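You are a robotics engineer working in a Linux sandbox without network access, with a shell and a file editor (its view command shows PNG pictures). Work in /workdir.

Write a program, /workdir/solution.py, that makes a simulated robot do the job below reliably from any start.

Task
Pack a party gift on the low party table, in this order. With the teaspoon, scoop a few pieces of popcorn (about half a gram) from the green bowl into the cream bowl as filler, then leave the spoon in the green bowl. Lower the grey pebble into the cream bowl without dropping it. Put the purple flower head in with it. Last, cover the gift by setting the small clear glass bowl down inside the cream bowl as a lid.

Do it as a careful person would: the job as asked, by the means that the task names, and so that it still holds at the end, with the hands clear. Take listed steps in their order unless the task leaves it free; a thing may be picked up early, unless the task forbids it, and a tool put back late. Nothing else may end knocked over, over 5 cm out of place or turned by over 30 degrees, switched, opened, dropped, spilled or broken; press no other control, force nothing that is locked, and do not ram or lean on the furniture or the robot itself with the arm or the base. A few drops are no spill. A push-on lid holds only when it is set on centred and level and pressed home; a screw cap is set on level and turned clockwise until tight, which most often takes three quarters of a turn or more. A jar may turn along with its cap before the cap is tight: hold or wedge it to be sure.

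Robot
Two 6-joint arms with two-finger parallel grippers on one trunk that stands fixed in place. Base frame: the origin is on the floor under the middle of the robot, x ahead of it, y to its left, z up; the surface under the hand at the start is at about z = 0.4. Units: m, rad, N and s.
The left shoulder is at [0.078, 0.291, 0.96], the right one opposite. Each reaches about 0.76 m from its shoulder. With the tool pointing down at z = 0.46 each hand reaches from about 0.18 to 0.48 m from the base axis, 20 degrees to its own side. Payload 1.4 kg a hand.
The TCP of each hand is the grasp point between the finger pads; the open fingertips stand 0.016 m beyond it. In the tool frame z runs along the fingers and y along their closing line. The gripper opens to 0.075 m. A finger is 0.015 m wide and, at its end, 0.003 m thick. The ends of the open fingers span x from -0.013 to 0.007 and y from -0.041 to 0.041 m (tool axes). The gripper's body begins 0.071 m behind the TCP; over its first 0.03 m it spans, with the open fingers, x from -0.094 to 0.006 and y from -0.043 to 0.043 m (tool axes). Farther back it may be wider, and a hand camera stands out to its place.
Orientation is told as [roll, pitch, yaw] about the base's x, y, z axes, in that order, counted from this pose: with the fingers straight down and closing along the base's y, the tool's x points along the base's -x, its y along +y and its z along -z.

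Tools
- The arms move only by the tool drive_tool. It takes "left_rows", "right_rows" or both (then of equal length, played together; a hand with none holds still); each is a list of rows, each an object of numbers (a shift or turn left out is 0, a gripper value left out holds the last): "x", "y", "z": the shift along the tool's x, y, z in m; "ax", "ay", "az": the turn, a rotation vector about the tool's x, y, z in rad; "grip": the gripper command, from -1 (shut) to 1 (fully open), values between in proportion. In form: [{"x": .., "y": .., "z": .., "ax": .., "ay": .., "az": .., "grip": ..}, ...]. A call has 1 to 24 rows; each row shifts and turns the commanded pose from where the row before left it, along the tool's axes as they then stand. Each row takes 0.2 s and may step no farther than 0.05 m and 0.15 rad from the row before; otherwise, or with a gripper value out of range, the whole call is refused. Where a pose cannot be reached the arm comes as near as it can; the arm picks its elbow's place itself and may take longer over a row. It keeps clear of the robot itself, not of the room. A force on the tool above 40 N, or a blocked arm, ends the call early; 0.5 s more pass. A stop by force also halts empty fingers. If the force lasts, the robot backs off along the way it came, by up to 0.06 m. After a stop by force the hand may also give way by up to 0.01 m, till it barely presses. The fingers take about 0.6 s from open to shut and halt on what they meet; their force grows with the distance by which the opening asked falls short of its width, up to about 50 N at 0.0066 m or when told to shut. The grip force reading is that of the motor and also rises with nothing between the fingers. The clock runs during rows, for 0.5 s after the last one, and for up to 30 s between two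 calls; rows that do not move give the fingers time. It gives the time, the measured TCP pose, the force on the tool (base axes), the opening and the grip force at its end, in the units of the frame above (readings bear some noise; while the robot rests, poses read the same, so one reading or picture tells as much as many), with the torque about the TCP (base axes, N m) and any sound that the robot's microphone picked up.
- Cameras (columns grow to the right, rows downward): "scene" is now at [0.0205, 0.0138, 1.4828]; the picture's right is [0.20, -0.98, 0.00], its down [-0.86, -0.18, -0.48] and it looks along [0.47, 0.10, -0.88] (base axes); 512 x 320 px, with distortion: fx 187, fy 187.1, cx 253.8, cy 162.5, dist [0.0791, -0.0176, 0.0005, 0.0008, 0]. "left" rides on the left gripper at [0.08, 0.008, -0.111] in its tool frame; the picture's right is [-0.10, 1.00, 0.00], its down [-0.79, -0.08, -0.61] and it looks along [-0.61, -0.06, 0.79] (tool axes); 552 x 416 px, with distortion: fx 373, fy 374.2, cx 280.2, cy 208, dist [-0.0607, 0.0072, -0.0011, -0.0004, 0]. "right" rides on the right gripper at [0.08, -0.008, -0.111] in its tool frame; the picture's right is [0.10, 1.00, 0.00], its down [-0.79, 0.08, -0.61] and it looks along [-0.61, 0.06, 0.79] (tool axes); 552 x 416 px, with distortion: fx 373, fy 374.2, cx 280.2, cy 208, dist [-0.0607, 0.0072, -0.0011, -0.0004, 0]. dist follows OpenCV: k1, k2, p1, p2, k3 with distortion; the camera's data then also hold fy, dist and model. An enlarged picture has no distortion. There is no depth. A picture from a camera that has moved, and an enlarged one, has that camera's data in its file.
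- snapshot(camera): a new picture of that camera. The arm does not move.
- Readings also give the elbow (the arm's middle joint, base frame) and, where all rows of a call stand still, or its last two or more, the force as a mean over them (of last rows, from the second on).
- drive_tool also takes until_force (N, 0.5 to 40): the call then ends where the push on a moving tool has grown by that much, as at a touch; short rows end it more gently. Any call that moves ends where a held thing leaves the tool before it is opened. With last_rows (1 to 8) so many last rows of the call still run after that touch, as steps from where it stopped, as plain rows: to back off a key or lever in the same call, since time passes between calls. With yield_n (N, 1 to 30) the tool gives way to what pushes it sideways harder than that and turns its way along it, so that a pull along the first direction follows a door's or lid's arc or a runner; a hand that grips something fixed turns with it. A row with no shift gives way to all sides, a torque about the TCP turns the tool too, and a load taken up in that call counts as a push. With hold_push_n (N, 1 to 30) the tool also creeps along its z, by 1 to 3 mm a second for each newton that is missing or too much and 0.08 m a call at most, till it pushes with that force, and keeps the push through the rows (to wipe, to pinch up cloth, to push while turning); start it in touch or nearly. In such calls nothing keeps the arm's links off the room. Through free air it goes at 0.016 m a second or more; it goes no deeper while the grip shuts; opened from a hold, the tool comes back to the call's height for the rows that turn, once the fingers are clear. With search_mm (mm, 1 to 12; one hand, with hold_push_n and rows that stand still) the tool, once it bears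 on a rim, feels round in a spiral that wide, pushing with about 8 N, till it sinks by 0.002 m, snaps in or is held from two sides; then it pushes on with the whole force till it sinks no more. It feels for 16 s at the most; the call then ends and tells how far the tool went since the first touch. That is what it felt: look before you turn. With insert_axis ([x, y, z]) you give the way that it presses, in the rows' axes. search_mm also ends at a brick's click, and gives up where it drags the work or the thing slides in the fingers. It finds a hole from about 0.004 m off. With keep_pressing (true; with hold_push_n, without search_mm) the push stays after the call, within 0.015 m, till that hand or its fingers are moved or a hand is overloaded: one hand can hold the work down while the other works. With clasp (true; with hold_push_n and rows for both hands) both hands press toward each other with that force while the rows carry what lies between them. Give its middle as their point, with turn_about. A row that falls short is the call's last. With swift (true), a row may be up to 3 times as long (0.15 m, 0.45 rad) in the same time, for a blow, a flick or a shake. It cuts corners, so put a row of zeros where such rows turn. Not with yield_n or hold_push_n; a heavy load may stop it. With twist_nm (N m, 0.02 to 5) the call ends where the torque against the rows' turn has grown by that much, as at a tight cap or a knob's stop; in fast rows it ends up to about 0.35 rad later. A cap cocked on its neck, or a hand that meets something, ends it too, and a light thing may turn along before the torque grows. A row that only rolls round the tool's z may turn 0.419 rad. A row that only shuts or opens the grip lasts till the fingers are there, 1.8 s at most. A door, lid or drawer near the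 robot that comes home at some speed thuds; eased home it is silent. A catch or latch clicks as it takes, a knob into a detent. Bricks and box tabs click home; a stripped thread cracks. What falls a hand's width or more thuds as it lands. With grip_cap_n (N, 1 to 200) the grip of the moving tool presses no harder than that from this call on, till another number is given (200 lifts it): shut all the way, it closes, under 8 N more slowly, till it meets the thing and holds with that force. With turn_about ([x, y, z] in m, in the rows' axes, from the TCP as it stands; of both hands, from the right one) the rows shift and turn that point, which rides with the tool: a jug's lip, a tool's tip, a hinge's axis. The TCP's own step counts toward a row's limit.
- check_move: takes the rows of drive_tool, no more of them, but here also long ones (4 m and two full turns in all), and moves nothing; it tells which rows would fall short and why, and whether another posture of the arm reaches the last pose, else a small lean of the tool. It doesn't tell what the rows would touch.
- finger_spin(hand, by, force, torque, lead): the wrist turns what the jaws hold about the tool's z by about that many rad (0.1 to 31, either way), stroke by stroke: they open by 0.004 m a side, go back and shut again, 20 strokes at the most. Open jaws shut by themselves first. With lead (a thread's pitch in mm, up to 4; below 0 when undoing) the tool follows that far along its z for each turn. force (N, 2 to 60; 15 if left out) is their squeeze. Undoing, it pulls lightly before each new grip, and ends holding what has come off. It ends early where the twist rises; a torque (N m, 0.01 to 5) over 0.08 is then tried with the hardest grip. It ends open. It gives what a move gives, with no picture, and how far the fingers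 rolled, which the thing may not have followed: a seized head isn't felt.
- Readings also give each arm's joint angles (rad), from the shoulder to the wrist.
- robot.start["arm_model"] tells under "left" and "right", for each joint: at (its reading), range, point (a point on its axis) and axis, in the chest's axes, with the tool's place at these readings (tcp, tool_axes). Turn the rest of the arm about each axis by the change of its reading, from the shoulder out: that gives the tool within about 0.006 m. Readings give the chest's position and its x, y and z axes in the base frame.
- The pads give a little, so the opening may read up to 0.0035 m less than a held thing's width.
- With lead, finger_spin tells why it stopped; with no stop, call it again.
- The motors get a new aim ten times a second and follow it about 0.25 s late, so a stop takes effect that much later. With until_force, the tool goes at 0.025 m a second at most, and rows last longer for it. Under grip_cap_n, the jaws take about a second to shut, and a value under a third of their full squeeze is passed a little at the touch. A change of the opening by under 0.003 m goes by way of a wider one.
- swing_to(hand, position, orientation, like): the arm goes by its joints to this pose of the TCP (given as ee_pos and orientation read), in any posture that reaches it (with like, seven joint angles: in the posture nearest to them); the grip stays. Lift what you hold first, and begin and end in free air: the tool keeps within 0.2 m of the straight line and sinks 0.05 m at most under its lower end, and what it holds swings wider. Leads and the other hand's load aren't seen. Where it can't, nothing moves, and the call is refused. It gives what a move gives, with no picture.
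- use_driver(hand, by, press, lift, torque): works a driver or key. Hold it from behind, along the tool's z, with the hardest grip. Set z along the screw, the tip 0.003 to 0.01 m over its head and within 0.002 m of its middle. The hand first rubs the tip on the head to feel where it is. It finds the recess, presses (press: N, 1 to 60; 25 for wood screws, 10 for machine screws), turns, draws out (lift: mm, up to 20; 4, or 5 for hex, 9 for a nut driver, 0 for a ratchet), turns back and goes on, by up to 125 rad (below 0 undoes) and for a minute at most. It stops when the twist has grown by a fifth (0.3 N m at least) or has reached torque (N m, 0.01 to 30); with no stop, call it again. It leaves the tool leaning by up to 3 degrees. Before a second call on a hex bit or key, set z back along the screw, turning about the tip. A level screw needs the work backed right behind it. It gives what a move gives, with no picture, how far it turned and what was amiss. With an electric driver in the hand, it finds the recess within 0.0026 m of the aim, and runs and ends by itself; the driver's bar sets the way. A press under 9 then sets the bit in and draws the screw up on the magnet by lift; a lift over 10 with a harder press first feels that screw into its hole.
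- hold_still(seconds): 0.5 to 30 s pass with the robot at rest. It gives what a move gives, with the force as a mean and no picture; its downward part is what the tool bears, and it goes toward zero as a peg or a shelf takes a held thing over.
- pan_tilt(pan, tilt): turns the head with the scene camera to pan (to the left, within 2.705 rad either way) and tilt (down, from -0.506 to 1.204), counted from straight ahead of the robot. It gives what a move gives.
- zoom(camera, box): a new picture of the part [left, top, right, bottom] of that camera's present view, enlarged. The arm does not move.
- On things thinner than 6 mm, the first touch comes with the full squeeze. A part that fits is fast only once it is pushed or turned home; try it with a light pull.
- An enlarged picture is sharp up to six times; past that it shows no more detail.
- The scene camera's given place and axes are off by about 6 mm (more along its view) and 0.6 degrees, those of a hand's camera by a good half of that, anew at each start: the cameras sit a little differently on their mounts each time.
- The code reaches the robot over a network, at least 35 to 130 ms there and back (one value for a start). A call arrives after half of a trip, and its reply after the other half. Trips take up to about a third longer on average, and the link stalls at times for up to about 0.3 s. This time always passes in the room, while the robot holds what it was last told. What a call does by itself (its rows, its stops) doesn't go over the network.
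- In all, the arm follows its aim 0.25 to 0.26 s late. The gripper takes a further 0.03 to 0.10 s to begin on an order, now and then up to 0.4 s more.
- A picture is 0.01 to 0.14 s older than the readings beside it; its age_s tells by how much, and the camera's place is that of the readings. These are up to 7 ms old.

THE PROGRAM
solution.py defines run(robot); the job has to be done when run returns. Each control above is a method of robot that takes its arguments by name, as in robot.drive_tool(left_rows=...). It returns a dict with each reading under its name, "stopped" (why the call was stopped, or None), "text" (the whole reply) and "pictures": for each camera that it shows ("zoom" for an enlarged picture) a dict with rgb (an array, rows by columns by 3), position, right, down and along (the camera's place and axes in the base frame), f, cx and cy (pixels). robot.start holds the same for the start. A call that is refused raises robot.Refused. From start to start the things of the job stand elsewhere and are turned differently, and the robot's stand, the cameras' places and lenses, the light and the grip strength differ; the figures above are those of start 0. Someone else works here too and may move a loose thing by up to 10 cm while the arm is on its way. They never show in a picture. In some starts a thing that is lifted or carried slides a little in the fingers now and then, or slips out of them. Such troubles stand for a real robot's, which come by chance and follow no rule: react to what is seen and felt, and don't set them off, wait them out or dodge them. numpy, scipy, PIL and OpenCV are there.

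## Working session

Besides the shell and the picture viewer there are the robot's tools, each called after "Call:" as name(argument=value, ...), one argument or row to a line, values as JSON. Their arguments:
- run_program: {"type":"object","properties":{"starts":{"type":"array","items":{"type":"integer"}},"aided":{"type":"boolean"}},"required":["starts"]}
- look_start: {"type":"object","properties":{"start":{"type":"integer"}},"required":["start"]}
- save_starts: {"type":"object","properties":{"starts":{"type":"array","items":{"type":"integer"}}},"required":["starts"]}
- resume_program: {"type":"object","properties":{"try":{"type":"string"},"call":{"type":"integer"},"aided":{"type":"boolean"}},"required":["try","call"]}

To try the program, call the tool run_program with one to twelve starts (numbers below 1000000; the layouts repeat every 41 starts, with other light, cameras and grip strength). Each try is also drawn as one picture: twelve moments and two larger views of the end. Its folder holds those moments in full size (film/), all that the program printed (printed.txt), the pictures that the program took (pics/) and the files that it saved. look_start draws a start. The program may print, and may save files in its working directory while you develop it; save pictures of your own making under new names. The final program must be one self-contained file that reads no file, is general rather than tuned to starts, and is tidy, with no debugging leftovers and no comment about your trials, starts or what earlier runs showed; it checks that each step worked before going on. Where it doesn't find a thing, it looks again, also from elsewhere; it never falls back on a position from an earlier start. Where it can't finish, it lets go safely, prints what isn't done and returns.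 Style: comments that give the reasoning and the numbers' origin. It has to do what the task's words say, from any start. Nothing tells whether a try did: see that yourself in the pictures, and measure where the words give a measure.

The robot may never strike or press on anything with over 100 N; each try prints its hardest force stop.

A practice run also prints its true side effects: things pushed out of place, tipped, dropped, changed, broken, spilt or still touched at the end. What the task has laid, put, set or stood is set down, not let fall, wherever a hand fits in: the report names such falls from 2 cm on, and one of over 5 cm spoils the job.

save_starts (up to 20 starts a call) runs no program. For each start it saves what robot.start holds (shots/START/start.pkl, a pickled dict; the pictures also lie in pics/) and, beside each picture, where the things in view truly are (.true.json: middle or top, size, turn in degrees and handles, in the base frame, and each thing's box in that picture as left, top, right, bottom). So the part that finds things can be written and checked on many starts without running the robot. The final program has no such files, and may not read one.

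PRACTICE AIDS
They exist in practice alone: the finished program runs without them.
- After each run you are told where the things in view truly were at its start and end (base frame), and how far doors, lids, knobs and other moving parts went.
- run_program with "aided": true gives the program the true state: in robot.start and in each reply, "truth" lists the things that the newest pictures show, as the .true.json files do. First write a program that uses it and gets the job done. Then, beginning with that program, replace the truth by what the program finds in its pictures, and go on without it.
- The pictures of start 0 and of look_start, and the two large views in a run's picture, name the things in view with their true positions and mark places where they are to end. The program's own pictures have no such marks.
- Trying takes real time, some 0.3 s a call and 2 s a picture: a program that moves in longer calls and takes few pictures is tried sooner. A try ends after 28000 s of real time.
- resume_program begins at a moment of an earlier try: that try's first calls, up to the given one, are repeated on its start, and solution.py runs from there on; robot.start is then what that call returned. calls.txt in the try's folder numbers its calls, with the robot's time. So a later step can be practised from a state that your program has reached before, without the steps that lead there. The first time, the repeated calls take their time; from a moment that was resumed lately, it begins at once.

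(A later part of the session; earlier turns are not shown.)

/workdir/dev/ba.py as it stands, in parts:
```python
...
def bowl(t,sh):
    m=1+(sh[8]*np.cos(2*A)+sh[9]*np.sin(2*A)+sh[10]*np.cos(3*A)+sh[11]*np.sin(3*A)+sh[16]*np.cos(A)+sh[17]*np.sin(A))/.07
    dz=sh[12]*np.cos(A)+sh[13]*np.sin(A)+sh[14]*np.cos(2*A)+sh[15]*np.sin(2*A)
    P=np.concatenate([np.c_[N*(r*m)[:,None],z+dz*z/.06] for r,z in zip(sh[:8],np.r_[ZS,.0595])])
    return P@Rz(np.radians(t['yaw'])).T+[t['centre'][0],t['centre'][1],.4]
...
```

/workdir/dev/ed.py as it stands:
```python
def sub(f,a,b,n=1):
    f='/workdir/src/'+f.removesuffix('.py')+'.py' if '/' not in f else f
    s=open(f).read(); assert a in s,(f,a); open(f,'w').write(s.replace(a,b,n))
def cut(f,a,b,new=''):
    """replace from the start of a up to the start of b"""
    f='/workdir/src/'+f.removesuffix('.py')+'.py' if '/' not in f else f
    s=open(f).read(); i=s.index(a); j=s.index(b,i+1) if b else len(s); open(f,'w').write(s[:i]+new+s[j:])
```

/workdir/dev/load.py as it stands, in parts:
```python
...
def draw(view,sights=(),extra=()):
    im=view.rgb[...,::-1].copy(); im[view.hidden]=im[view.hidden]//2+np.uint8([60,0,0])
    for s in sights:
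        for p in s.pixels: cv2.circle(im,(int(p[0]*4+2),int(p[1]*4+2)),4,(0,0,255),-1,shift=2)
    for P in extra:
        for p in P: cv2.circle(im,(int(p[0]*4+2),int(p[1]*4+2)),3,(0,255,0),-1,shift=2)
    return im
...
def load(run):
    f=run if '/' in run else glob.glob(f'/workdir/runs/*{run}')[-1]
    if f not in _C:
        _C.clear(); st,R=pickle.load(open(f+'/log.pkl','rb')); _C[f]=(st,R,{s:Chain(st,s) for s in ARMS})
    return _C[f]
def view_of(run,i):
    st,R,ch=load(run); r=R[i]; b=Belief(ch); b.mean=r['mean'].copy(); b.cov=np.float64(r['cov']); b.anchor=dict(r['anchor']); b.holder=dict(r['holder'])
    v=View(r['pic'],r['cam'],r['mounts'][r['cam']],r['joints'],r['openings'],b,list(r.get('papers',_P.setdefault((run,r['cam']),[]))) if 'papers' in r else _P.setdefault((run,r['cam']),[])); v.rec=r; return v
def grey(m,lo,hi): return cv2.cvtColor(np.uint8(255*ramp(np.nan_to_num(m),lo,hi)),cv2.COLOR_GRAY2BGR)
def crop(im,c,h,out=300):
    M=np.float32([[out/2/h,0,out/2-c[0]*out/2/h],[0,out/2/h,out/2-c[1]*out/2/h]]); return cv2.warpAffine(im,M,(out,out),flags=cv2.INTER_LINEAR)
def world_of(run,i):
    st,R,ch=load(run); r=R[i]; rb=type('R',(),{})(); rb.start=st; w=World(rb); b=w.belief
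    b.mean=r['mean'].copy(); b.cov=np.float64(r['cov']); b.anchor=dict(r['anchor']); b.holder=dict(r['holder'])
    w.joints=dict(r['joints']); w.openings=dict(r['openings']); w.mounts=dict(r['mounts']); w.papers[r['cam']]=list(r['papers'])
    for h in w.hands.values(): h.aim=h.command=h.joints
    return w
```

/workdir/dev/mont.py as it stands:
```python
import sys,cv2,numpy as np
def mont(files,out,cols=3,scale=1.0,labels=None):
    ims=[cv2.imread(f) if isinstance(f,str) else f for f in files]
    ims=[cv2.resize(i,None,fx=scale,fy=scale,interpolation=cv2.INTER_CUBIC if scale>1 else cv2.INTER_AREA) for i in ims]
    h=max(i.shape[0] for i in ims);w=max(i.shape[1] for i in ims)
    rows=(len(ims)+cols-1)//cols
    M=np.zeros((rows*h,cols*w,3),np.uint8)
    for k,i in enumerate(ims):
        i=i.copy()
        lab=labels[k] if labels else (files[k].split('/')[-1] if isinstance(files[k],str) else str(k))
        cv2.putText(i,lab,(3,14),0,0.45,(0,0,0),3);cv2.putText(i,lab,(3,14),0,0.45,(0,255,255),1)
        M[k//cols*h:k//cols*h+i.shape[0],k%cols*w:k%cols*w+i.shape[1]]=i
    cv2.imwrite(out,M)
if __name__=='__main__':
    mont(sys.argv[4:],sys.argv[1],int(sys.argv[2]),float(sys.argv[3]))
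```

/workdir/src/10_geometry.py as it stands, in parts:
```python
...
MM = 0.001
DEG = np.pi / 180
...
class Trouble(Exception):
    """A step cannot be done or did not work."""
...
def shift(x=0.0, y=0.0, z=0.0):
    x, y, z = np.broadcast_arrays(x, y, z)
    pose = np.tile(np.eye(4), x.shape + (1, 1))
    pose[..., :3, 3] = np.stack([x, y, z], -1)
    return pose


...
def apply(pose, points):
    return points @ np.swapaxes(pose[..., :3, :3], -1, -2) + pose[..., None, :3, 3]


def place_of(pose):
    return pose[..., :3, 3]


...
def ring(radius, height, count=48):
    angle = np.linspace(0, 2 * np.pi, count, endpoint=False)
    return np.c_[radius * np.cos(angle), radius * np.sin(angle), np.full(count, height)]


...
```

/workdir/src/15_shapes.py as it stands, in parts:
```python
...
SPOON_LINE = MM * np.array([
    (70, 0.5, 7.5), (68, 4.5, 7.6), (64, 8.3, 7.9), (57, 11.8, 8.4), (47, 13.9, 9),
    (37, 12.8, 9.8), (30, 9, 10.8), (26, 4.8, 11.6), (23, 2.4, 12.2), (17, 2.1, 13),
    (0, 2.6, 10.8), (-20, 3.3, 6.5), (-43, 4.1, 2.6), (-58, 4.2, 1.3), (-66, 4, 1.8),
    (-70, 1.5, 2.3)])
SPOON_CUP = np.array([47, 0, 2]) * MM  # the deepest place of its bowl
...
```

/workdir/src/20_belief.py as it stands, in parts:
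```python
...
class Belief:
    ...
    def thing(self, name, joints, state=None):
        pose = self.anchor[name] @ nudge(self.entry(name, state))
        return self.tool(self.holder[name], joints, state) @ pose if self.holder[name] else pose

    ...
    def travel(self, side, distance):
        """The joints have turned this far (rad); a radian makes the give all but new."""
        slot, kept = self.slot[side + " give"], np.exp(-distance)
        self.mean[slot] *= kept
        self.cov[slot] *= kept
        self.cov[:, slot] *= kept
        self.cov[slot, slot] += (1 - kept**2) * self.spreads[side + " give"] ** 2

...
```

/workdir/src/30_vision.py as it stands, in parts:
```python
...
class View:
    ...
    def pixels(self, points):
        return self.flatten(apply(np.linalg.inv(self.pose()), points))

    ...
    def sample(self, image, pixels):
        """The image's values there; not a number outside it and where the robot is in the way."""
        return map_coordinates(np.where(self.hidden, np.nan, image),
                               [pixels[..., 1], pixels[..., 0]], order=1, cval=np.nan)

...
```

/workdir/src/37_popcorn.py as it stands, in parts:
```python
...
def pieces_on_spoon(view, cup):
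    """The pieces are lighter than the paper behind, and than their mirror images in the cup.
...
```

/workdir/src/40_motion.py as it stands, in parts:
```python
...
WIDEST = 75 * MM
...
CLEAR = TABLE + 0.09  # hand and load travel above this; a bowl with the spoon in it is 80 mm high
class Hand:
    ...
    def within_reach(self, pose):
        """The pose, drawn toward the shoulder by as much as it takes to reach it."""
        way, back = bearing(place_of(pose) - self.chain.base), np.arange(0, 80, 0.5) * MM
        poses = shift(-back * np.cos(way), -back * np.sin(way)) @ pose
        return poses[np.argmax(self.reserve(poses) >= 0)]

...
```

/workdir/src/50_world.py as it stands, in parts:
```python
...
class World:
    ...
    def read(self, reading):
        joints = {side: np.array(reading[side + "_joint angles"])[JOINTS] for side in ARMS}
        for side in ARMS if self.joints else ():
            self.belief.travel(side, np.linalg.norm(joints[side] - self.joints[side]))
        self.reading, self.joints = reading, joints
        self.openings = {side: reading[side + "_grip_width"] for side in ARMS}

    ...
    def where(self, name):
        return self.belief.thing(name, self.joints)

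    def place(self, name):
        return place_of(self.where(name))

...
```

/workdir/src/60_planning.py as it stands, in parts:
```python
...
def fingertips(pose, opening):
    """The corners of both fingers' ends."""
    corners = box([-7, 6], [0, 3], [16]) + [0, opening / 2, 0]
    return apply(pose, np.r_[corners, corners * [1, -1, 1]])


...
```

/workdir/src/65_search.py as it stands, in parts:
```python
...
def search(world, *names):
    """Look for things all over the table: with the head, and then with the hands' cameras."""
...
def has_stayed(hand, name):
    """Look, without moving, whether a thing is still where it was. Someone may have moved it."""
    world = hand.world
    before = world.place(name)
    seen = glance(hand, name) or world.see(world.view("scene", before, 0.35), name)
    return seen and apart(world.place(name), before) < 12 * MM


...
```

```bash
cd /workdir && cat > /tmp/t2.py <<'E'
exec(open('/workdir/dev/load.py').read())
ims=[];lab=[]
for s in (82307,82517,82391):
    run=f'033_start{s}'; st,R,ch=load(run)
    idx=[i for i,r in enumerate(R) if 40<r['t']<90 and r['cam']=='right'][:4]
    for i in idx:
        v=view_of(run,i); P=v.belief.thing('spoon',v.joints)
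        ims.append(draw(v,(),[v.pixels(apply(P,SPOON_LINE*[1,0,1]))])); lab.append(f"{s}:{i} {R[i]['t']:.0f} {R[i]['tag']}")
mont(ims,'/tmp/m.png',4,0.7,lab)
E
python3 /tmp/t2.py
```

```text
(no output)
```

View /tmp/m.png

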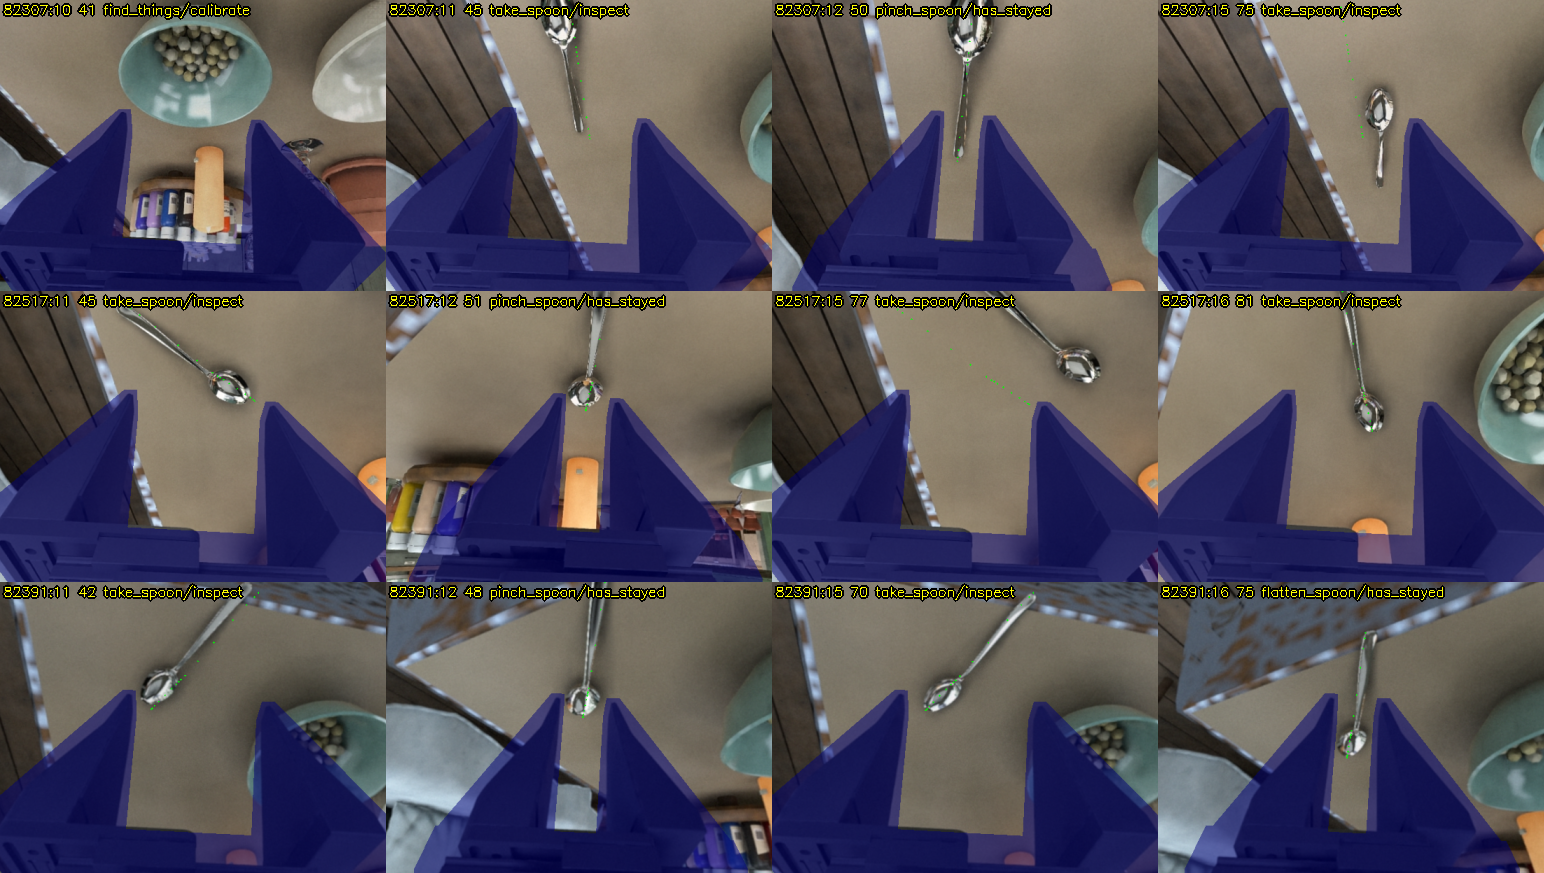

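```bash
cd /workdir && f(){ sed -e 's/  */ /g' | cut -c1-175; }; grep -m1 -B12 -A3 ODD runs/033_start82391/log.txt | f; echo; grep -m1 -B14 -A22 ODD runs/033_start82349/log.txt | grep -v ' PIC '| f
```

```text
 46.5 r n10 at [ 331.3 -272. 465.5] err [-1.3 -1.3 -1.1] dq [ -5 7 3 -15 -4 -5] F [0.2 1. 4.2] w 28.1
 46.5 >> has_stayed spoon
 47.5 PIC 12 right pinch_spoon/has_stayed
 47.5 learn spoon ok shown 0.73 share 0.97 d [-3.5 -2.5 -0.7] [-0.4 0. 0.1] -> [ 350.2 -278.4 400. ] -32
 49.2 r n3 at [ 327.2 -263.6 441.6] err [1.1 0.2 0.6] dq [-3 -5 -2 10 -4 3] F [ 1.1 -1.4 4.7] w 28.1
 51.0 r n6 at [ 334.5 -266.8 421.5] err [ 1.1 1.6 -1.4] dq [ 6 5 -10 4 2 0] F [-0.7 1.8 3.3] w 28.1
 51.8 r T n1 at [ 334. -266.9 419.1] err [-0.5 -0.1 -0.4] dq [ 0 2 -1 0 0 0] F [-0.2 0.4 3.6] w 28.1
 52.5 r T n1 at [ 334.1 -266.9 417.2] err [-0.4 -0.1 -0.3] dq [ 1 1 -1 1 2 0] F [-0.1 1.1 2.9] w 28.1
 53.3 r T n1 at [ 333.9 -266.4 415.2] err [-0.6 0.5 -0.4] dq [ 3 1 -2 4 2 2] F [-0.2 -0.3 3. ] w 28.1
 54.1 r T n1 at [ 334.9 -266.8 415.2] err [0.4 0. 1.6] dq [ 1 -7 6 2 2 0] F [-2.8 0.4 8.5] w 28.1
 54.9 r T n1 at [ 335.1 -266.7 415. ] err [0.6 0.1 3.4] dq [ 0 -14 13 4 0 0] F [-4.4 -0.1 14.5] w 28.1
 54.9 TOUCH True tip -2.1 
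 55.8 ODD drive_tool stopped in row 1 (right hand): the force on the tool passed its limit at 40 N (the readings are from after the stop); the commanded pose is now the measur
 55.8 TROUBLE pinch_spoon the right arm halted: stopped in row 1 (right hand): the force on the tool passed its limit at 40 N (the readings are from after the stop); the comma
 55.8 TROUBLE take_spoon the right arm halted: stopped in row 1 (right hand): the force on the tool passed its limit at 40 N (the readings are from after the stop); the comman
 55.8 TROUBLE scoop_popcorn the right arm halted: stopped in row 1 (right hand): the force on the tool passed its limit at 40 N (the readings are from after the stop); the com

 283.9 l T n1 at [430.3 189.4 421.1] err [-0.6 0. -0.3] dq [0 1 1 0 0 0] F [-2.9 -0.1 5. ] w 58.1
 284.6 l T n1 at [430.5 189.3 418.7] err [-0.5 -0. -0.7] dq [ 0 2 -3 3 0 0] F [-1.7 0.6 3.6] w 58.1
 285.6 l T n1 at [430.5 189.3 417.8] err [-0.4 -0.1 0.4] dq [ 0 -2 0 6 0 0] F [-4.1 1. 9.7] w 58.1
 286.4 l T n1 at [430.7 189.3 417.2] err [-0.3 0. 1.9] dq [ 1 -7 -3 23 1 0] F [-4.6 1. 10.1] w 58.1
 287.1 l T n1 at [430.9 189.3 417.3] err [-0.1 0. 4.1] dq [ 1 -15 3 30 1 -2] F [-3.7 0.8 11.9] w 58.1
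 287.1 TOUCH True tip 0.2 
 288.9 l grip 0 cap 20 -> 39.1 19.1
 290.3 l n4 at [432.7 192.7 423.9] err [-4.7 2.9 -3.6] dq [-2 10 -5 10 3 -4] F [ 3.2 -1.2 -7.9] w 39.1
 291.8 l n5 at [433.2 191.6 475.2] err [ 0.6 -0.6 1.1] dq [ 2 -4 4 -3 2 0] F [ 2.4 -0.4 -4.6] w 39.1
 291.8 >> over_cream
 297.3 l n21 at [332.3 28.9 512.9] err [ 3.6 -0.9 0.6] dq [-2 -1 -2 -5 4 -6] F [-2.6 1.2 3. ] w 39.1
 297.3 >> has_stayed cream bowl
 298.3 learn cream bowl ok shown 0.48 share 0.81 d [ 0.7 2.5 -3.2] [ 1.8 -0.3 -0.4] -> [330.3 29.9 401. ] 0
 302.1 ODD drive_tool None {'left hand out of reach, approached as far as the arm can': 'row 14 (row 14: joint 6 at its end (1 is at the shoulder); short by 0.003 m and 0.14 r
 302.9 ODD drive_tool None {'left hand out of reach, approached as far as the arm can': 'row 1 (row 1: joint 6 at its end (1 is at the shoulder); short by 0.005 m and 0.14 rad
 304.0 l n37 at [328.9 77.9 495.4] err [ 7.8 40. 49.1] dq [ -77 -34 -192 626 -454 -3567] F [-5. 4.4 5.9] w 39.1
 304.0 TROUBLE lower_pebble the left arm fell short
 304.0 >> recover
 306.8 l grip 0 cap 20 -> 39.1 19.5
 306.8 >> lower_pebble
 307.6 r n1 at [ 329. -460.5 700.6] err [-1. -0.4 0.6] dq [-3 -4 4 -1 0 1] F [-3. 0.9 2.7] w 22.1
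 308.4 ODD drive_tool None {'left hand out of reach, approached as far as the arm can': 'row 1 (row 1: joint 6 at its end (1 is at the shoulder); short by 0.011 m and 0.017 ra
 309.9 ODD drive_tool None {'left hand out of reach, approached as far as the arm can': 'row 4 (row 4: joint 2 at its end (1 is at the shoulder); short by 0.005 m and 0.035 ra
 309.9 l n16 at [384.9 51.6 514.8] err [ 56.5 -408.3 -184.1] dq [ 1257 1165 -1637 826 -80 -1630] F [-1.1 1.5 2.8] w 39.1
 309.9 TROUBLE lower_pebble the left arm fell short
 309.9 >> recover
 312.8 l grip 0 cap 20 -> 39.1 18.6
 312.8 >> lower_pebble
 313.6 r n1 at [ 330.4 -459.5 699.1] err [ 0.4 0.5 -0.9] dq [ 2 5 -5 3 0 1] F [-5.1 2.5 4.2] w 22.1
 321.5 l n17 at [325.7 465.6 701.4] err [-4.6 5.5 1.5] dq [ -4 5 -15 27 33 -6] F [ 5.6 2.7 -4.6] w 39.1
 321.5 >> popcorn_in_cream
 321.5 learn cream bowl ok shown 1.00 share 1.00 d [ 0.1 -0.1 -0.2] [-0.1 0. -0. ] -> [330.3 29.9 401. ] 0
 321.5 COUNT popcorn_in_cream 3
 323.3 l n5 at [323.6 464.4 750.5] err [-2.1 -1.2 -0.9] dq [0 1 4 1 2 7] F [ 0. 0.3 -2.9] w 39.1
 323.3 >> over_cream
```

```bash
cd /workdir && sed -n 1,110p src/80_gift.py; cat src/90_run.py
```

```text
# --------------------------------------------------------------------------- the gift

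CREAM = VESSELS["cream bowl"]
PEBBLE_ASIDE = 10 * MM  # from the bowl's middle: the flower then has room beside it


def is_in_cream(hand, name, within):
    """Look from close by whether a thing lies in the cream bowl, that near its middle."""
    inspect(hand, name)
    return apart(hand.world.place(name), hand.world.place("cream bowl")) < within


def has_flower(hand):
    """Look with the head for purple in the cream bowl: on its edge the flower still shows 5 cm2."""
    park(hand)
    view = view_of_cream(hand.world)
    spots = box(range(-55, 56, 2), range(-55, 56, 2), [30])
    spots = spots[apart(spots, [0, 0]) < 55 * MM] + hand.world.place("cream bowl")
    purple = view.sample(LOOKS["flower"].likeness(view), view.pixels(spots))
    return np.nansum(purple) * (2 * MM) ** 2 > 250 * MM**2


def over_cream(hand, plan):
    """Carry the load over the cream bowl, and look. plan gives the tool's pose for setting it in.

    The fingers stop over the bowl's middle: the glass's cut foot then hides none of the rim.
    """
    for _ in range(3):
        pose = plan()
        lift = CLEAR - apply(pose, np.r_[hand.load(), fingertips(np.eye(4), WIDEST)])[:, Z].min()
        above = shift(*(hand.world.place("cream bowl") - place_of(pose))[:2], lift) @ pose
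        hand.travel(hand.within_reach(above), step=20 * MM, swing=6 * DEG)
        if has_stayed(hand, "cream bowl"):
            return plan()
    search(hand.world, "cream bowl")
    raise Trouble("the cream bowl is not where it was")


def take_pebble(hand):
    """Across its width, with the fingers' ends 6 mm under its waist."""
    inspect(hand, "pebble")
    yaw, lean, tilt = grid(np.array([-15, 0, 15, 165, 180, 195]) * DEG,
                           np.arange(-30, 46, 7.5) * DEG, np.arange(-30, 31, 10) * DEG)
    waist, opening = PEBBLE_SIZE * [0, 0, 0.5], PEBBLE_SIZE[Y] + 17 * MM
    grasps = pinch(turn(Z, yaw) @ turn(X, tilt) @ aimed(0.0, lean), PEBBLE_SIZE[Y], waist,
                   5 * MM - abs(np.sin(tilt)) * PEBBLE_SIZE[Y] / 2)
    # A grasp is the better, the more ways there are to lay the pebble in the cream bowl with it.
    ends = shift(*hand.world.place("cream bowl")) @ turn(Z, np.arange(0, 360, 15) * DEG)
    ways = np.sum(hand.reserve(ends @ grasps[:, None]) > 0.01, axis=1)
    cost = abs(np.sin(yaw)) + 2 * abs(tilt) + 0.5 * abs(lean - 25 * DEG) + 3 / (ways + 0.5)
    grasp = best_grasp(hand, "pebble", grasps, cost, opening, least_room=-3 * MM)
    if grasp is None:
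        raise Trouble("the pebble is out of reach")
    touch_down(hand, "pebble", grasp, opening)
    take(hand, "pebble", grasp, 20, 30 * MM, 48 * MM)


def pebble_place(hand, pieces):
    """The tool's pose for setting the pebble on the bowl's floor, clear of the popcorn.

    pieces are counted from the bowl's foot.
    """
    yaw, aside, ahead = grid(np.arange(0, 360, 10) * DEG,
                             np.array([-1, -0.6, 0.6, 1]) * PEBBLE_ASIDE, np.array([-6, 0, 6]) * MM)
    poses = turn(Z, yaw) @ shift(ahead, aside, BOWL_FLOOR)
    local = apply(np.linalg.inv(poses), pieces)[..., :2]
    under_pebble = 1 - np.linalg.norm(local / (PEBBLE_SIZE + PIECE_SIZE)[:2] * 2, axis=-1)
    flower = np.c_[0 * aside, -np.sign(aside) * (PEBBLE_SIZE[Y] / 2 + PETAL_TIPS[0])]
    under_flower = 1 - apart(local, flower[:, None]) / (PETAL_TIPS[0] + PIECE_SIZE[X] / 2)
    cost = ((4 * np.maximum(under_pebble, 0) + 0.5 * np.maximum(under_flower, 0)).sum(1)
            - 60 * abs(aside) + 20 * abs(ahead))
    tools = shift(*hand.world.place("cream bowl")) @ poses @ np.linalg.inv(hand.held())
    return best_way(hand, raised(tools, 0, HOVER), cost, hand.opening + 6 * MM,
                    least_room=-3 * MM)[0]


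def lower_pebble(world):
    hand = world.hands["left"]
    park(world.hands["right"])
    park(hand)
    pieces = popcorn_in_cream(world) - world.place("cream bowl")
    if not hand.holds:
        take_pebble(hand)
    hand.rise(HOVER, step=10 * MM)
    sink_to(hand, over_cream(hand, lambda: pebble_place(hand, pieces)), above=6 * MM)
    if not hand.feel_down(20 * MM):
        raise Trouble("the pebble did not come to rest")
    let_go(hand, 10 * MM)
    if not is_in_cream(hand, "pebble", within=55 * MM):
        raise Trouble("the pebble is not in the cream bowl")


def take_glass(hand):
    """By its wall, one finger inside and one outside: at 126 mm it is too wide for the hand."""
    inspect(hand, "glass bowl")
    aside, spin = grid(np.arange(-90, 91, 10) * DEG, np.array([-90, 90]) * DEG)
    way = outward(hand, hand.world.place("glass bowl")) + aside
    # The fingers lean as the wall does, so that the glass stays level, and end 15 mm under the rim.
    grasps = (turn(Z, way) @ shift(-54 * MM, 0, 25 * MM) @ aimed(0.0, 23 * DEG, spin)
              @ shift(z=-16 * MM))
    grasp = best_grasp(hand, "glass bowl", grasps, 0.3 * abs(aside) + 0.01 * spin, 28 * MM,
                       ignore=["glass bowl"])
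    if grasp is None:
        raise Trouble("the glass bowl is out of reach")
    come_down(hand, "glass bowl", grasp, 28 * MM)
    take(hand, "glass bowl", grasp, 200, 1.5 * MM, 8 * MM)




# --------------------------------------------------------------------------- the job


def find_things(world):
    for hand in world.hands.values():
        park(hand)
    world.turn_head(0.0, 1.15)  # straight ahead and down: the table's near half is in view
    world.find_table(world.view("scene", [0.5, 0, TABLE], 0.7))
    search(world, *THINGS)
    for side, bowl in (("left", "cream bowl"), ("right", "green bowl")):
        calibrate(world.hands[side], bowl)
        if side == "left":
            park(world.hands[side])


def recover(world):
    """After a mishap: lift the hands clear, and note what has slipped out of the fingers."""
    world.call("hold_still", seconds=1.5)
    for hand in world.hands.values():
        with suppress(Trouble):
            if hand.holds:
                hand.grip(0, hand.squeeze)
            if hand.has_lost():
                world.settle(hand.holds, world.where(hand.holds))
            if hand.pose()[Z, 3] < CLEAR:
                hand.rise(HOVER)


def give_up(world):
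    """Put back what is still held, and take the hands away."""
    for hand in world.hands.values():
        for _ in range(3):
            try:
                if hand.holds:
                    set_down(hand, hand.source)
                park(hand)
                break
            except (Trouble, world.robot.Refused):
                recover(world)


STEPS = [(find_things, "find the things"),
         (scoop_popcorn, "scoop the popcorn into the cream bowl"),
         (leave_spoon, "leave the spoon in the green bowl"),
         (lower_pebble, "lower the pebble into the cream bowl"),
         (put_flower, "put the flower in with it"),
         (set_lid, "cover the gift with the glass bowl")]


ATTEMPTS = 6


def succeeds(world, step):
    for _ in range(ATTEMPTS):
        try:
            step(world)
            return True
        except (Trouble, world.robot.Refused) as trouble:
            print(f"{step.__name__}: {trouble}")
            recover(world)
    return False


def run(robot):
    world = World(robot)
    for done, (step, _) in enumerate(STEPS):
        if not succeeds(world, step):
            give_up(world)
            print("Not done:", "; ".join(words for _, words in STEPS[done:]))
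            return
    print("The gift is packed.")
```

```bash
cd /workdir && python3 - <<'E'
exec(open('/workdir/dev/ed.py').read())
cut('80_gift','''    for _ in range(3):
        pose = plan()
        lift''','''    search(hand.world, "cream bowl")
    raise Trouble("the cream bowl is not where it was")


def take_pebble''','''    def hover():
        pose = plan()
        lift = CLEAR - apply(pose, np.r_[hand.load(), fingertips(np.eye(4), WIDEST)])[:, Z].min()
        above = shift(*(hand.world.place("cream bowl") - place_of(pose))[:2], lift) @ pose
        hand.travel(hand.within_reach(above), step=20 * MM, swing=6 * DEG)
        return pose

    for _ in range(3):
        hover()
        if has_stayed(hand, "cream bowl"):
            return hover()  # the look may have changed the plan, even by half a turn
''')
E
grep -A32 '>> over_cream' runs/033_start82475/log.txt | awk '$1>470 && $1<505' | grep -e learn -e PIC -e STAY| sed -e 's/  */ /g' | cut -c1-140 | head -24; cat dev/pop.py; python3 dev/pop.py 033_start82475
```

```text
 471.0 PIC 68 left take_glass/has_stayed
 471.0 learn glass bowl ok shown 0.57 share 1.00 d [-0.5 2.3 1.6] [-0.1 -0.4 0.4] -> [478.9 346.9 400.5] 0
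 482.0 PIC 69 left over_cream/has_stayed
 482.0 PIC 70 scene over_cream/has_stayed
 482.0 NOT STAYED
 484.5 PIC 71 left over_cream/has_stayed
 484.5 PIC 72 scene over_cream/has_stayed
 484.5 NOT STAYED
 487.0 PIC 73 left over_cream/has_stayed
 487.0 PIC 74 scene over_cream/has_stayed
 487.0 NOT STAYED
 495.0 PIC 75 scene over_cream/search
 495.0 PIC 76 scene over_cream/search
 495.0 PIC 77 scene over_cream/search
 495.0 learn cream bowl ok shown 1.00 share 1.00 d [ 0. -0. -0.] [-0. -0. 0.] -> [443.9 72.2 400.6] 0
# pop.py run[,run] : popcorn counts, drawn
exec(open('/workdir/dev/load.py').read())
ims=[];lab=[]
for run in sys.argv[1].split(','):
    st,R,ch=load(run); last=None
    for i,r in enumerate(R):
        if not r['tag'].endswith(('popcorn_in_cream','popcorn_on_spoon')) or r['cam']!='scene': continue
        if len(sys.argv)>2 and sys.argv[2] not in r['tag']: continue
        w=world_of(run,i); v=view_of(run,i); v.belief=w.belief
        if r['tag'].endswith('cream'):
            w.see(v,'cream bowl'); c=w.place('cream bowl'); P=pieces_in_bowl(v,c); c=c+[0,0,.02]; half=.055
        else:
            c=apply(w.where('spoon'),SPOON_CUP[None])[0]; P=pieces_on_spoon(v,c); half=.04
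        if len(P)==0 and 'cream' in r['tag'] and last is None: last=0; continue
        im=v.rgb[...,::-1].copy(); s=v.focal/np.linalg.norm(c-place_of(v.pose()))
        for p in v.pixels(P) if len(P) else []: cv2.circle(im,(int(p[0]),int(p[1])),1,(0,0,255),-1)
        ims.append(crop(im,v.pixels(c[None])[0],half*s,190)); lab.append(f"{run.split('start')[1]}:{i} n={len(P)}")
mont(ims[:64],'/tmp/m.png',8,1.0,lab)
```

View /tmp/m.png

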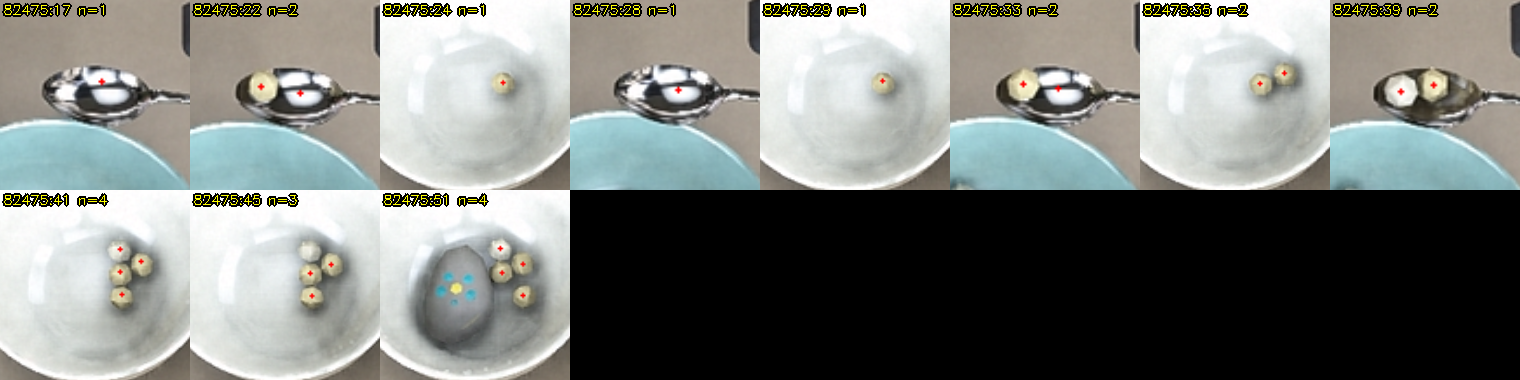

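```bash
cd /workdir && cat src/37_popcorn.py; cat dev/popeval.py dev/popset.py
```

```text
def discs(view, likeness, middle, reach):
    """The centres of the pieces of popcorn within reach of middle, given on middle's level.

    Discs of a piece's size are laid on the map one by one. A piece is lighter or yellower
    than what is around it, by 0.1 or more. That tells it from a tint that the pieces cast
    on the glaze, and shows where the discs belong in a cluster.
    """
    scale = view.focal / np.linalg.norm(middle - place_of(view.pose()))
    radius = scale * PIECE_SIZE[X] / 2
    likeness = np.float32(likeness * ~view.hidden)
    core = cv2.getStructuringElement(cv2.MORPH_ELLIPSE, (2 * round(0.8 * radius) + 1,) * 2)
    relief = np.subtract(*[cv2.GaussianBlur(view.light - view.blue, (0, 0), k * radius)
                           for k in (0.4, 1)])
    within = np.zeros(likeness.shape, np.uint8)
    cv2.circle(within, np.int32(view.pixels(middle[None])[0]), int(reach * scale), 1, -1)
    pixels = []
    while True:
        cover = cv2.filter2D(likeness, -1, core / core.sum()) * within * (relief > 0.05)
        if cover.max() < 0.65:  # a piece in a cluster may be hidden by a third
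            return view.on_level(np.reshape(pixels, (-1, 2)), middle[Z])
        pixels.append(cv2.minMaxLoc(np.where(cover < 0.65, -1, cover + relief))[3])
        cv2.circle(likeness, pixels[-1], round(0.9 * radius), 0, -1)


def pieces_in_bowl(view, bowl):
    """The pieces are yellow or off-white; even the white are 0.1 less blue than the cream glaze."""
    glaze = np.concatenate([ring(r * MM, r * MM / 2) for r in range(10, 60, 10)]) + bowl
    usual = np.nanpercentile(view.sample(view.blue, view.pixels(glaze)), 60)
    # The head looks in from behind, so pieces high on the wall seem to lie 5 mm farther ahead.
    return discs(view, ramp(usual - view.blue, 0.04, 0.08), bowl + [5 * MM, 0, 15 * MM], 44 * MM)


def popcorn_in_green(view):
    """How much each pixel looks like popcorn and not like the green glaze, which is 0.55 blue."""
    return ramp(view.blue, 0.3, 0.2)


def pieces_on_spoon(view, cup):
    """The pieces are lighter than the paper behind, and than their mirror images in the cup.

    The white ones are 0.12 blue, and up to 0.25 where the picture's red is at its limit.
    The steel's gleam is bluer still, or brighter than they get in the blue channel (0.6).
    """
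    red = view.rgb[..., 0]
    bluest = np.where(red > 0.93 * red.max(), 0.28, 0.205)
    white = (ramp(view.light, 0.02, 0.1) * ramp(view.blue - bluest, 0.02, -0.02)
             * ramp(view.light - view.green + view.blue / 2, 0.66, 0.62))
    yellow = (ramp(view.light, -0.18, 0.02) * ramp(view.blue, 0.07, 0.02)
              * ramp(view.green, 0.025, 0.045))
    return discs(view, np.maximum(white, yellow), cup + [0, 0, 10 * MM], 32 * MM)
exec(open('/workdir/dev/load.py').read())
S=pickle.load(open('/tmp/popset.pkl','rb'))
def V(s):
    v=View.__new__(View); v.__dict__.update(rgb=s['rgb'],blue=np.float32(s['blue']),green=np.float32(s['green_']),light=np.float32(s['light']),texture=np.float32(s['texture']),hidden=s['hidden'],focal=s['focal'],centre=s['centre']); v.pose=lambda state=None:s['pose']; return v
def tile(s,P,half,out=120,im=None):
    v=V(s); c=s['c']+([0,0,.02] if s['kind']!='spoon' else [0,0,0.005]); im=v.rgb[...,::-1].copy() if im is None else im; sc=v.focal/np.linalg.norm(c-place_of(v.pose()))
    for p in v.pixels(P) if len(P) else []: cv2.circle(im,(int(p[0]),int(p[1])),1,(0,0,255),-1)
    return crop(im,v.pixels(c[None])[0],half*sc,out)
# gathers the count pictures of all runs into one pickle of small crops
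exec(open('/workdir/dev/load.py').read())
S=[]
for f in sorted(glob.glob('/workdir/runs/0*_start*')):
    if not os.path.exists(f+'/log.pkl') or int(f.split('/')[-1][:3])<20: continue
    try: st,R,ch=load(f)
    except Exception as e: continue
    for i,r in enumerate(R):
        if not r['tag'].endswith(('popcorn_in_cream','popcorn_on_spoon')) or r['cam']!='scene' or 'papers' not in r: continue
        try:
            w=world_of(f,i); v=view_of(f,i); v.belief=w.belief
            if r['tag'].endswith('cream'):
                w.see(v,'cream bowl'); c=w.place('cream bowl'); kind='cream'+('P' if w.is_over(w.place('pebble'),'cream bowl') else '')
            else: c=apply(w.where('spoon'),SPOON_CUP[None])[0]; kind='spoon'
        except Exception as e: print(f,i,e); continue
        p=np.int32(v.pixels(c[None])[0]); x0,y0=np.maximum(p-140,0); C=lambda m:m[y0:y0+280,x0:x0+280].copy()
        S.append(dict(kind=kind,name=f.split('/')[-1].replace('_start','/')[1:]+':%d'%i,c=c,green=w.place('green bowl'),pose=v.pose(),rgb=C(v.rgb),blue=C(v.blue).astype('f2'),green_=C(v.green).astype('f2'),light=C(v.light).astype('f2'),texture=C(v.texture).astype('f2'),hidden=C(v.hidden),focal=v.focal,centre=v.centre-[x0,y0],spoon=w.where('spoon')))
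pickle.dump(S,open('/tmp/popset.pkl','wb')); import collections; print(collections.Counter(s['kind'] for s in S))
```

```bash
cd /workdir && cat > /tmp/t3.py <<'E'
exec(open('/workdir/dev/load.py').read())
run='033_start82475'
for i in (17,22,28,33,39):
    w=world_of(run,i); v=view_of(run,i); v.belief=w.belief
    c=apply(w.where('spoon'),SPOON_CUP[None])[0]; P=pieces_on_spoon(v,c)
    print(i,(P-c)[:,:2].ravel()*1e3,v.sample(cv2.GaussianBlur(v.blue,(0,0),2),v.pixels(P)), v.sample(cv2.GaussianBlur(v.light,(0,0),2),v.pixels(P)))
ims=[]
for i in (41,45):
    w=world_of(run,i); v=view_of(run,i); v.belief=w.belief; bowl=w.place('cream bowl')
    glaze = np.concatenate([ring(r * MM, r * MM / 2) for r in range(10, 60, 10)]) + bowl
    usual = np.nanpercentile(v.sample(v.blue, v.pixels(glaze)), 60); print(usual)
    ims+= [crop(v.rgb[...,::-1],v.pixels(bowl[None]+[0,0,.02])[0],80,380),crop(grey(usual-v.blue,0.0,0.12),v.pixels(bowl[None]+[0,0,.02])[0],80,380)]
for i in (69,70):
    v=view_of(run,i); ims.append(cv2.resize(draw(v),(380,380)))
mont(ims,'/tmp/m.png',4,1,['']*6)
E
python3 /tmp/t3.py; grep -n -A62 'class BowlLook' src/35_looks.py | head -90
```

```text
17 [ 1.74 -1.74] [0.16] [0.24]
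22 [-0.45 10.25 -3.62 -5.89] [-0.07  0.16] [0.33 0.17]
28 [-2.08 -4.26] [0.16] [0.22]
33 [-0.24 10.24 -2.41 -5.08] [-0.06  0.16] [0.35 0.11]
39 [-2.64 11.28  0.15 -2.5 ] [ 0.11 -0.06] [0.4  0.32]
0.14989756
0.15414324
3:class BowlLook(Look):
4-    """Both snack bowls are bluer than the paper, the cream by 0.2 and the green by 0.55.
5-
6-    Their glazed outsides mirror the paper, so it is the bright rim that is traced.
7-    """
8-
9-    cell = 3 * MM
10-    border = 25 * MM  # the middle may be filled
11-    least_step = 0.08
12-    known_share = 0.4  # against the floor, or through the glass, half of the rim has no edge
13-
14-    def __init__(self, green):
15-        super().__init__(np.concatenate([ring(r, z, 90) for r, z in BOWL_LIP]), BOWL_RIM)
16-        self.is_green = green
17-
18-    def likeness(self, view):
19-        if self.is_green:
20-            return ramp(view.blue, 0.2, 0.35) * ramp(view.green, 0.04, 0.09)
21-        return (ramp(view.blue, 0.05, 0.12) * ramp(view.blue, 0.45, 0.35)
22-                * ramp(abs(view.green), 0.08, 0.05) * ramp(view.light, -0.3, -0.1))
23-
24-    def contrast(self, view):
25-        return view.blue + np.maximum(view.light, -0.6) / 2
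26-
27-    def clean(self, view, rays):
28-        inside = rays(-2.5)
29-        return (view.sample(view.blue, inside) > 0.07) & (view.sample(view.light, inside) > -0.3)
30-
31-
32-class GlassLook(Look):
33-    """Of the clear bowl only the scalloped rim shows well, as a ring of dark dashes."""
34-
35-    border = 6 * MM
36-    band = 6 * MM
37-    least_share = 0.55
38-    least_step = 0.1
39-    roughness = 0.7 * MM
40-
41-    def __init__(self):
42-        super().__init__(ring(GLASS_WALL[-1, 0], GLASS_WALL[-1, 1], 90), GLASS_RIM)
43-
44-    def likeness(self, view):
45-        return ramp(view.texture, 0.015, 0.05)
46-
47-    def contrast(self, view):
48-        return -np.maximum(view.light, -0.5)
49-
50-
51-class PebbleLook(Look):
52-    """The pebble is told by the daisy painted on its top: a yellow dot amid five teal ones.
53-
54-    Its grey outline is lost among the glass's reflections. One teal dot is small,
55-    so the four large ones give the way that the pebble points.
56-    """
57-
58-    def __init__(self):
59-        super().__init__(DAISY, DAISY[0, Z])
60-
61-    @staticmethod
62-    def dots(view, mask):
63-        """The pixels of the green enough patches in mask, largest first."""
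64-        mask = np.uint8(mask & (view.green > 0.1) & ~view.hidden)
65-        _, _, stats, centres = cv2.connectedComponentsWithStats(mask, connectivity=4)
```

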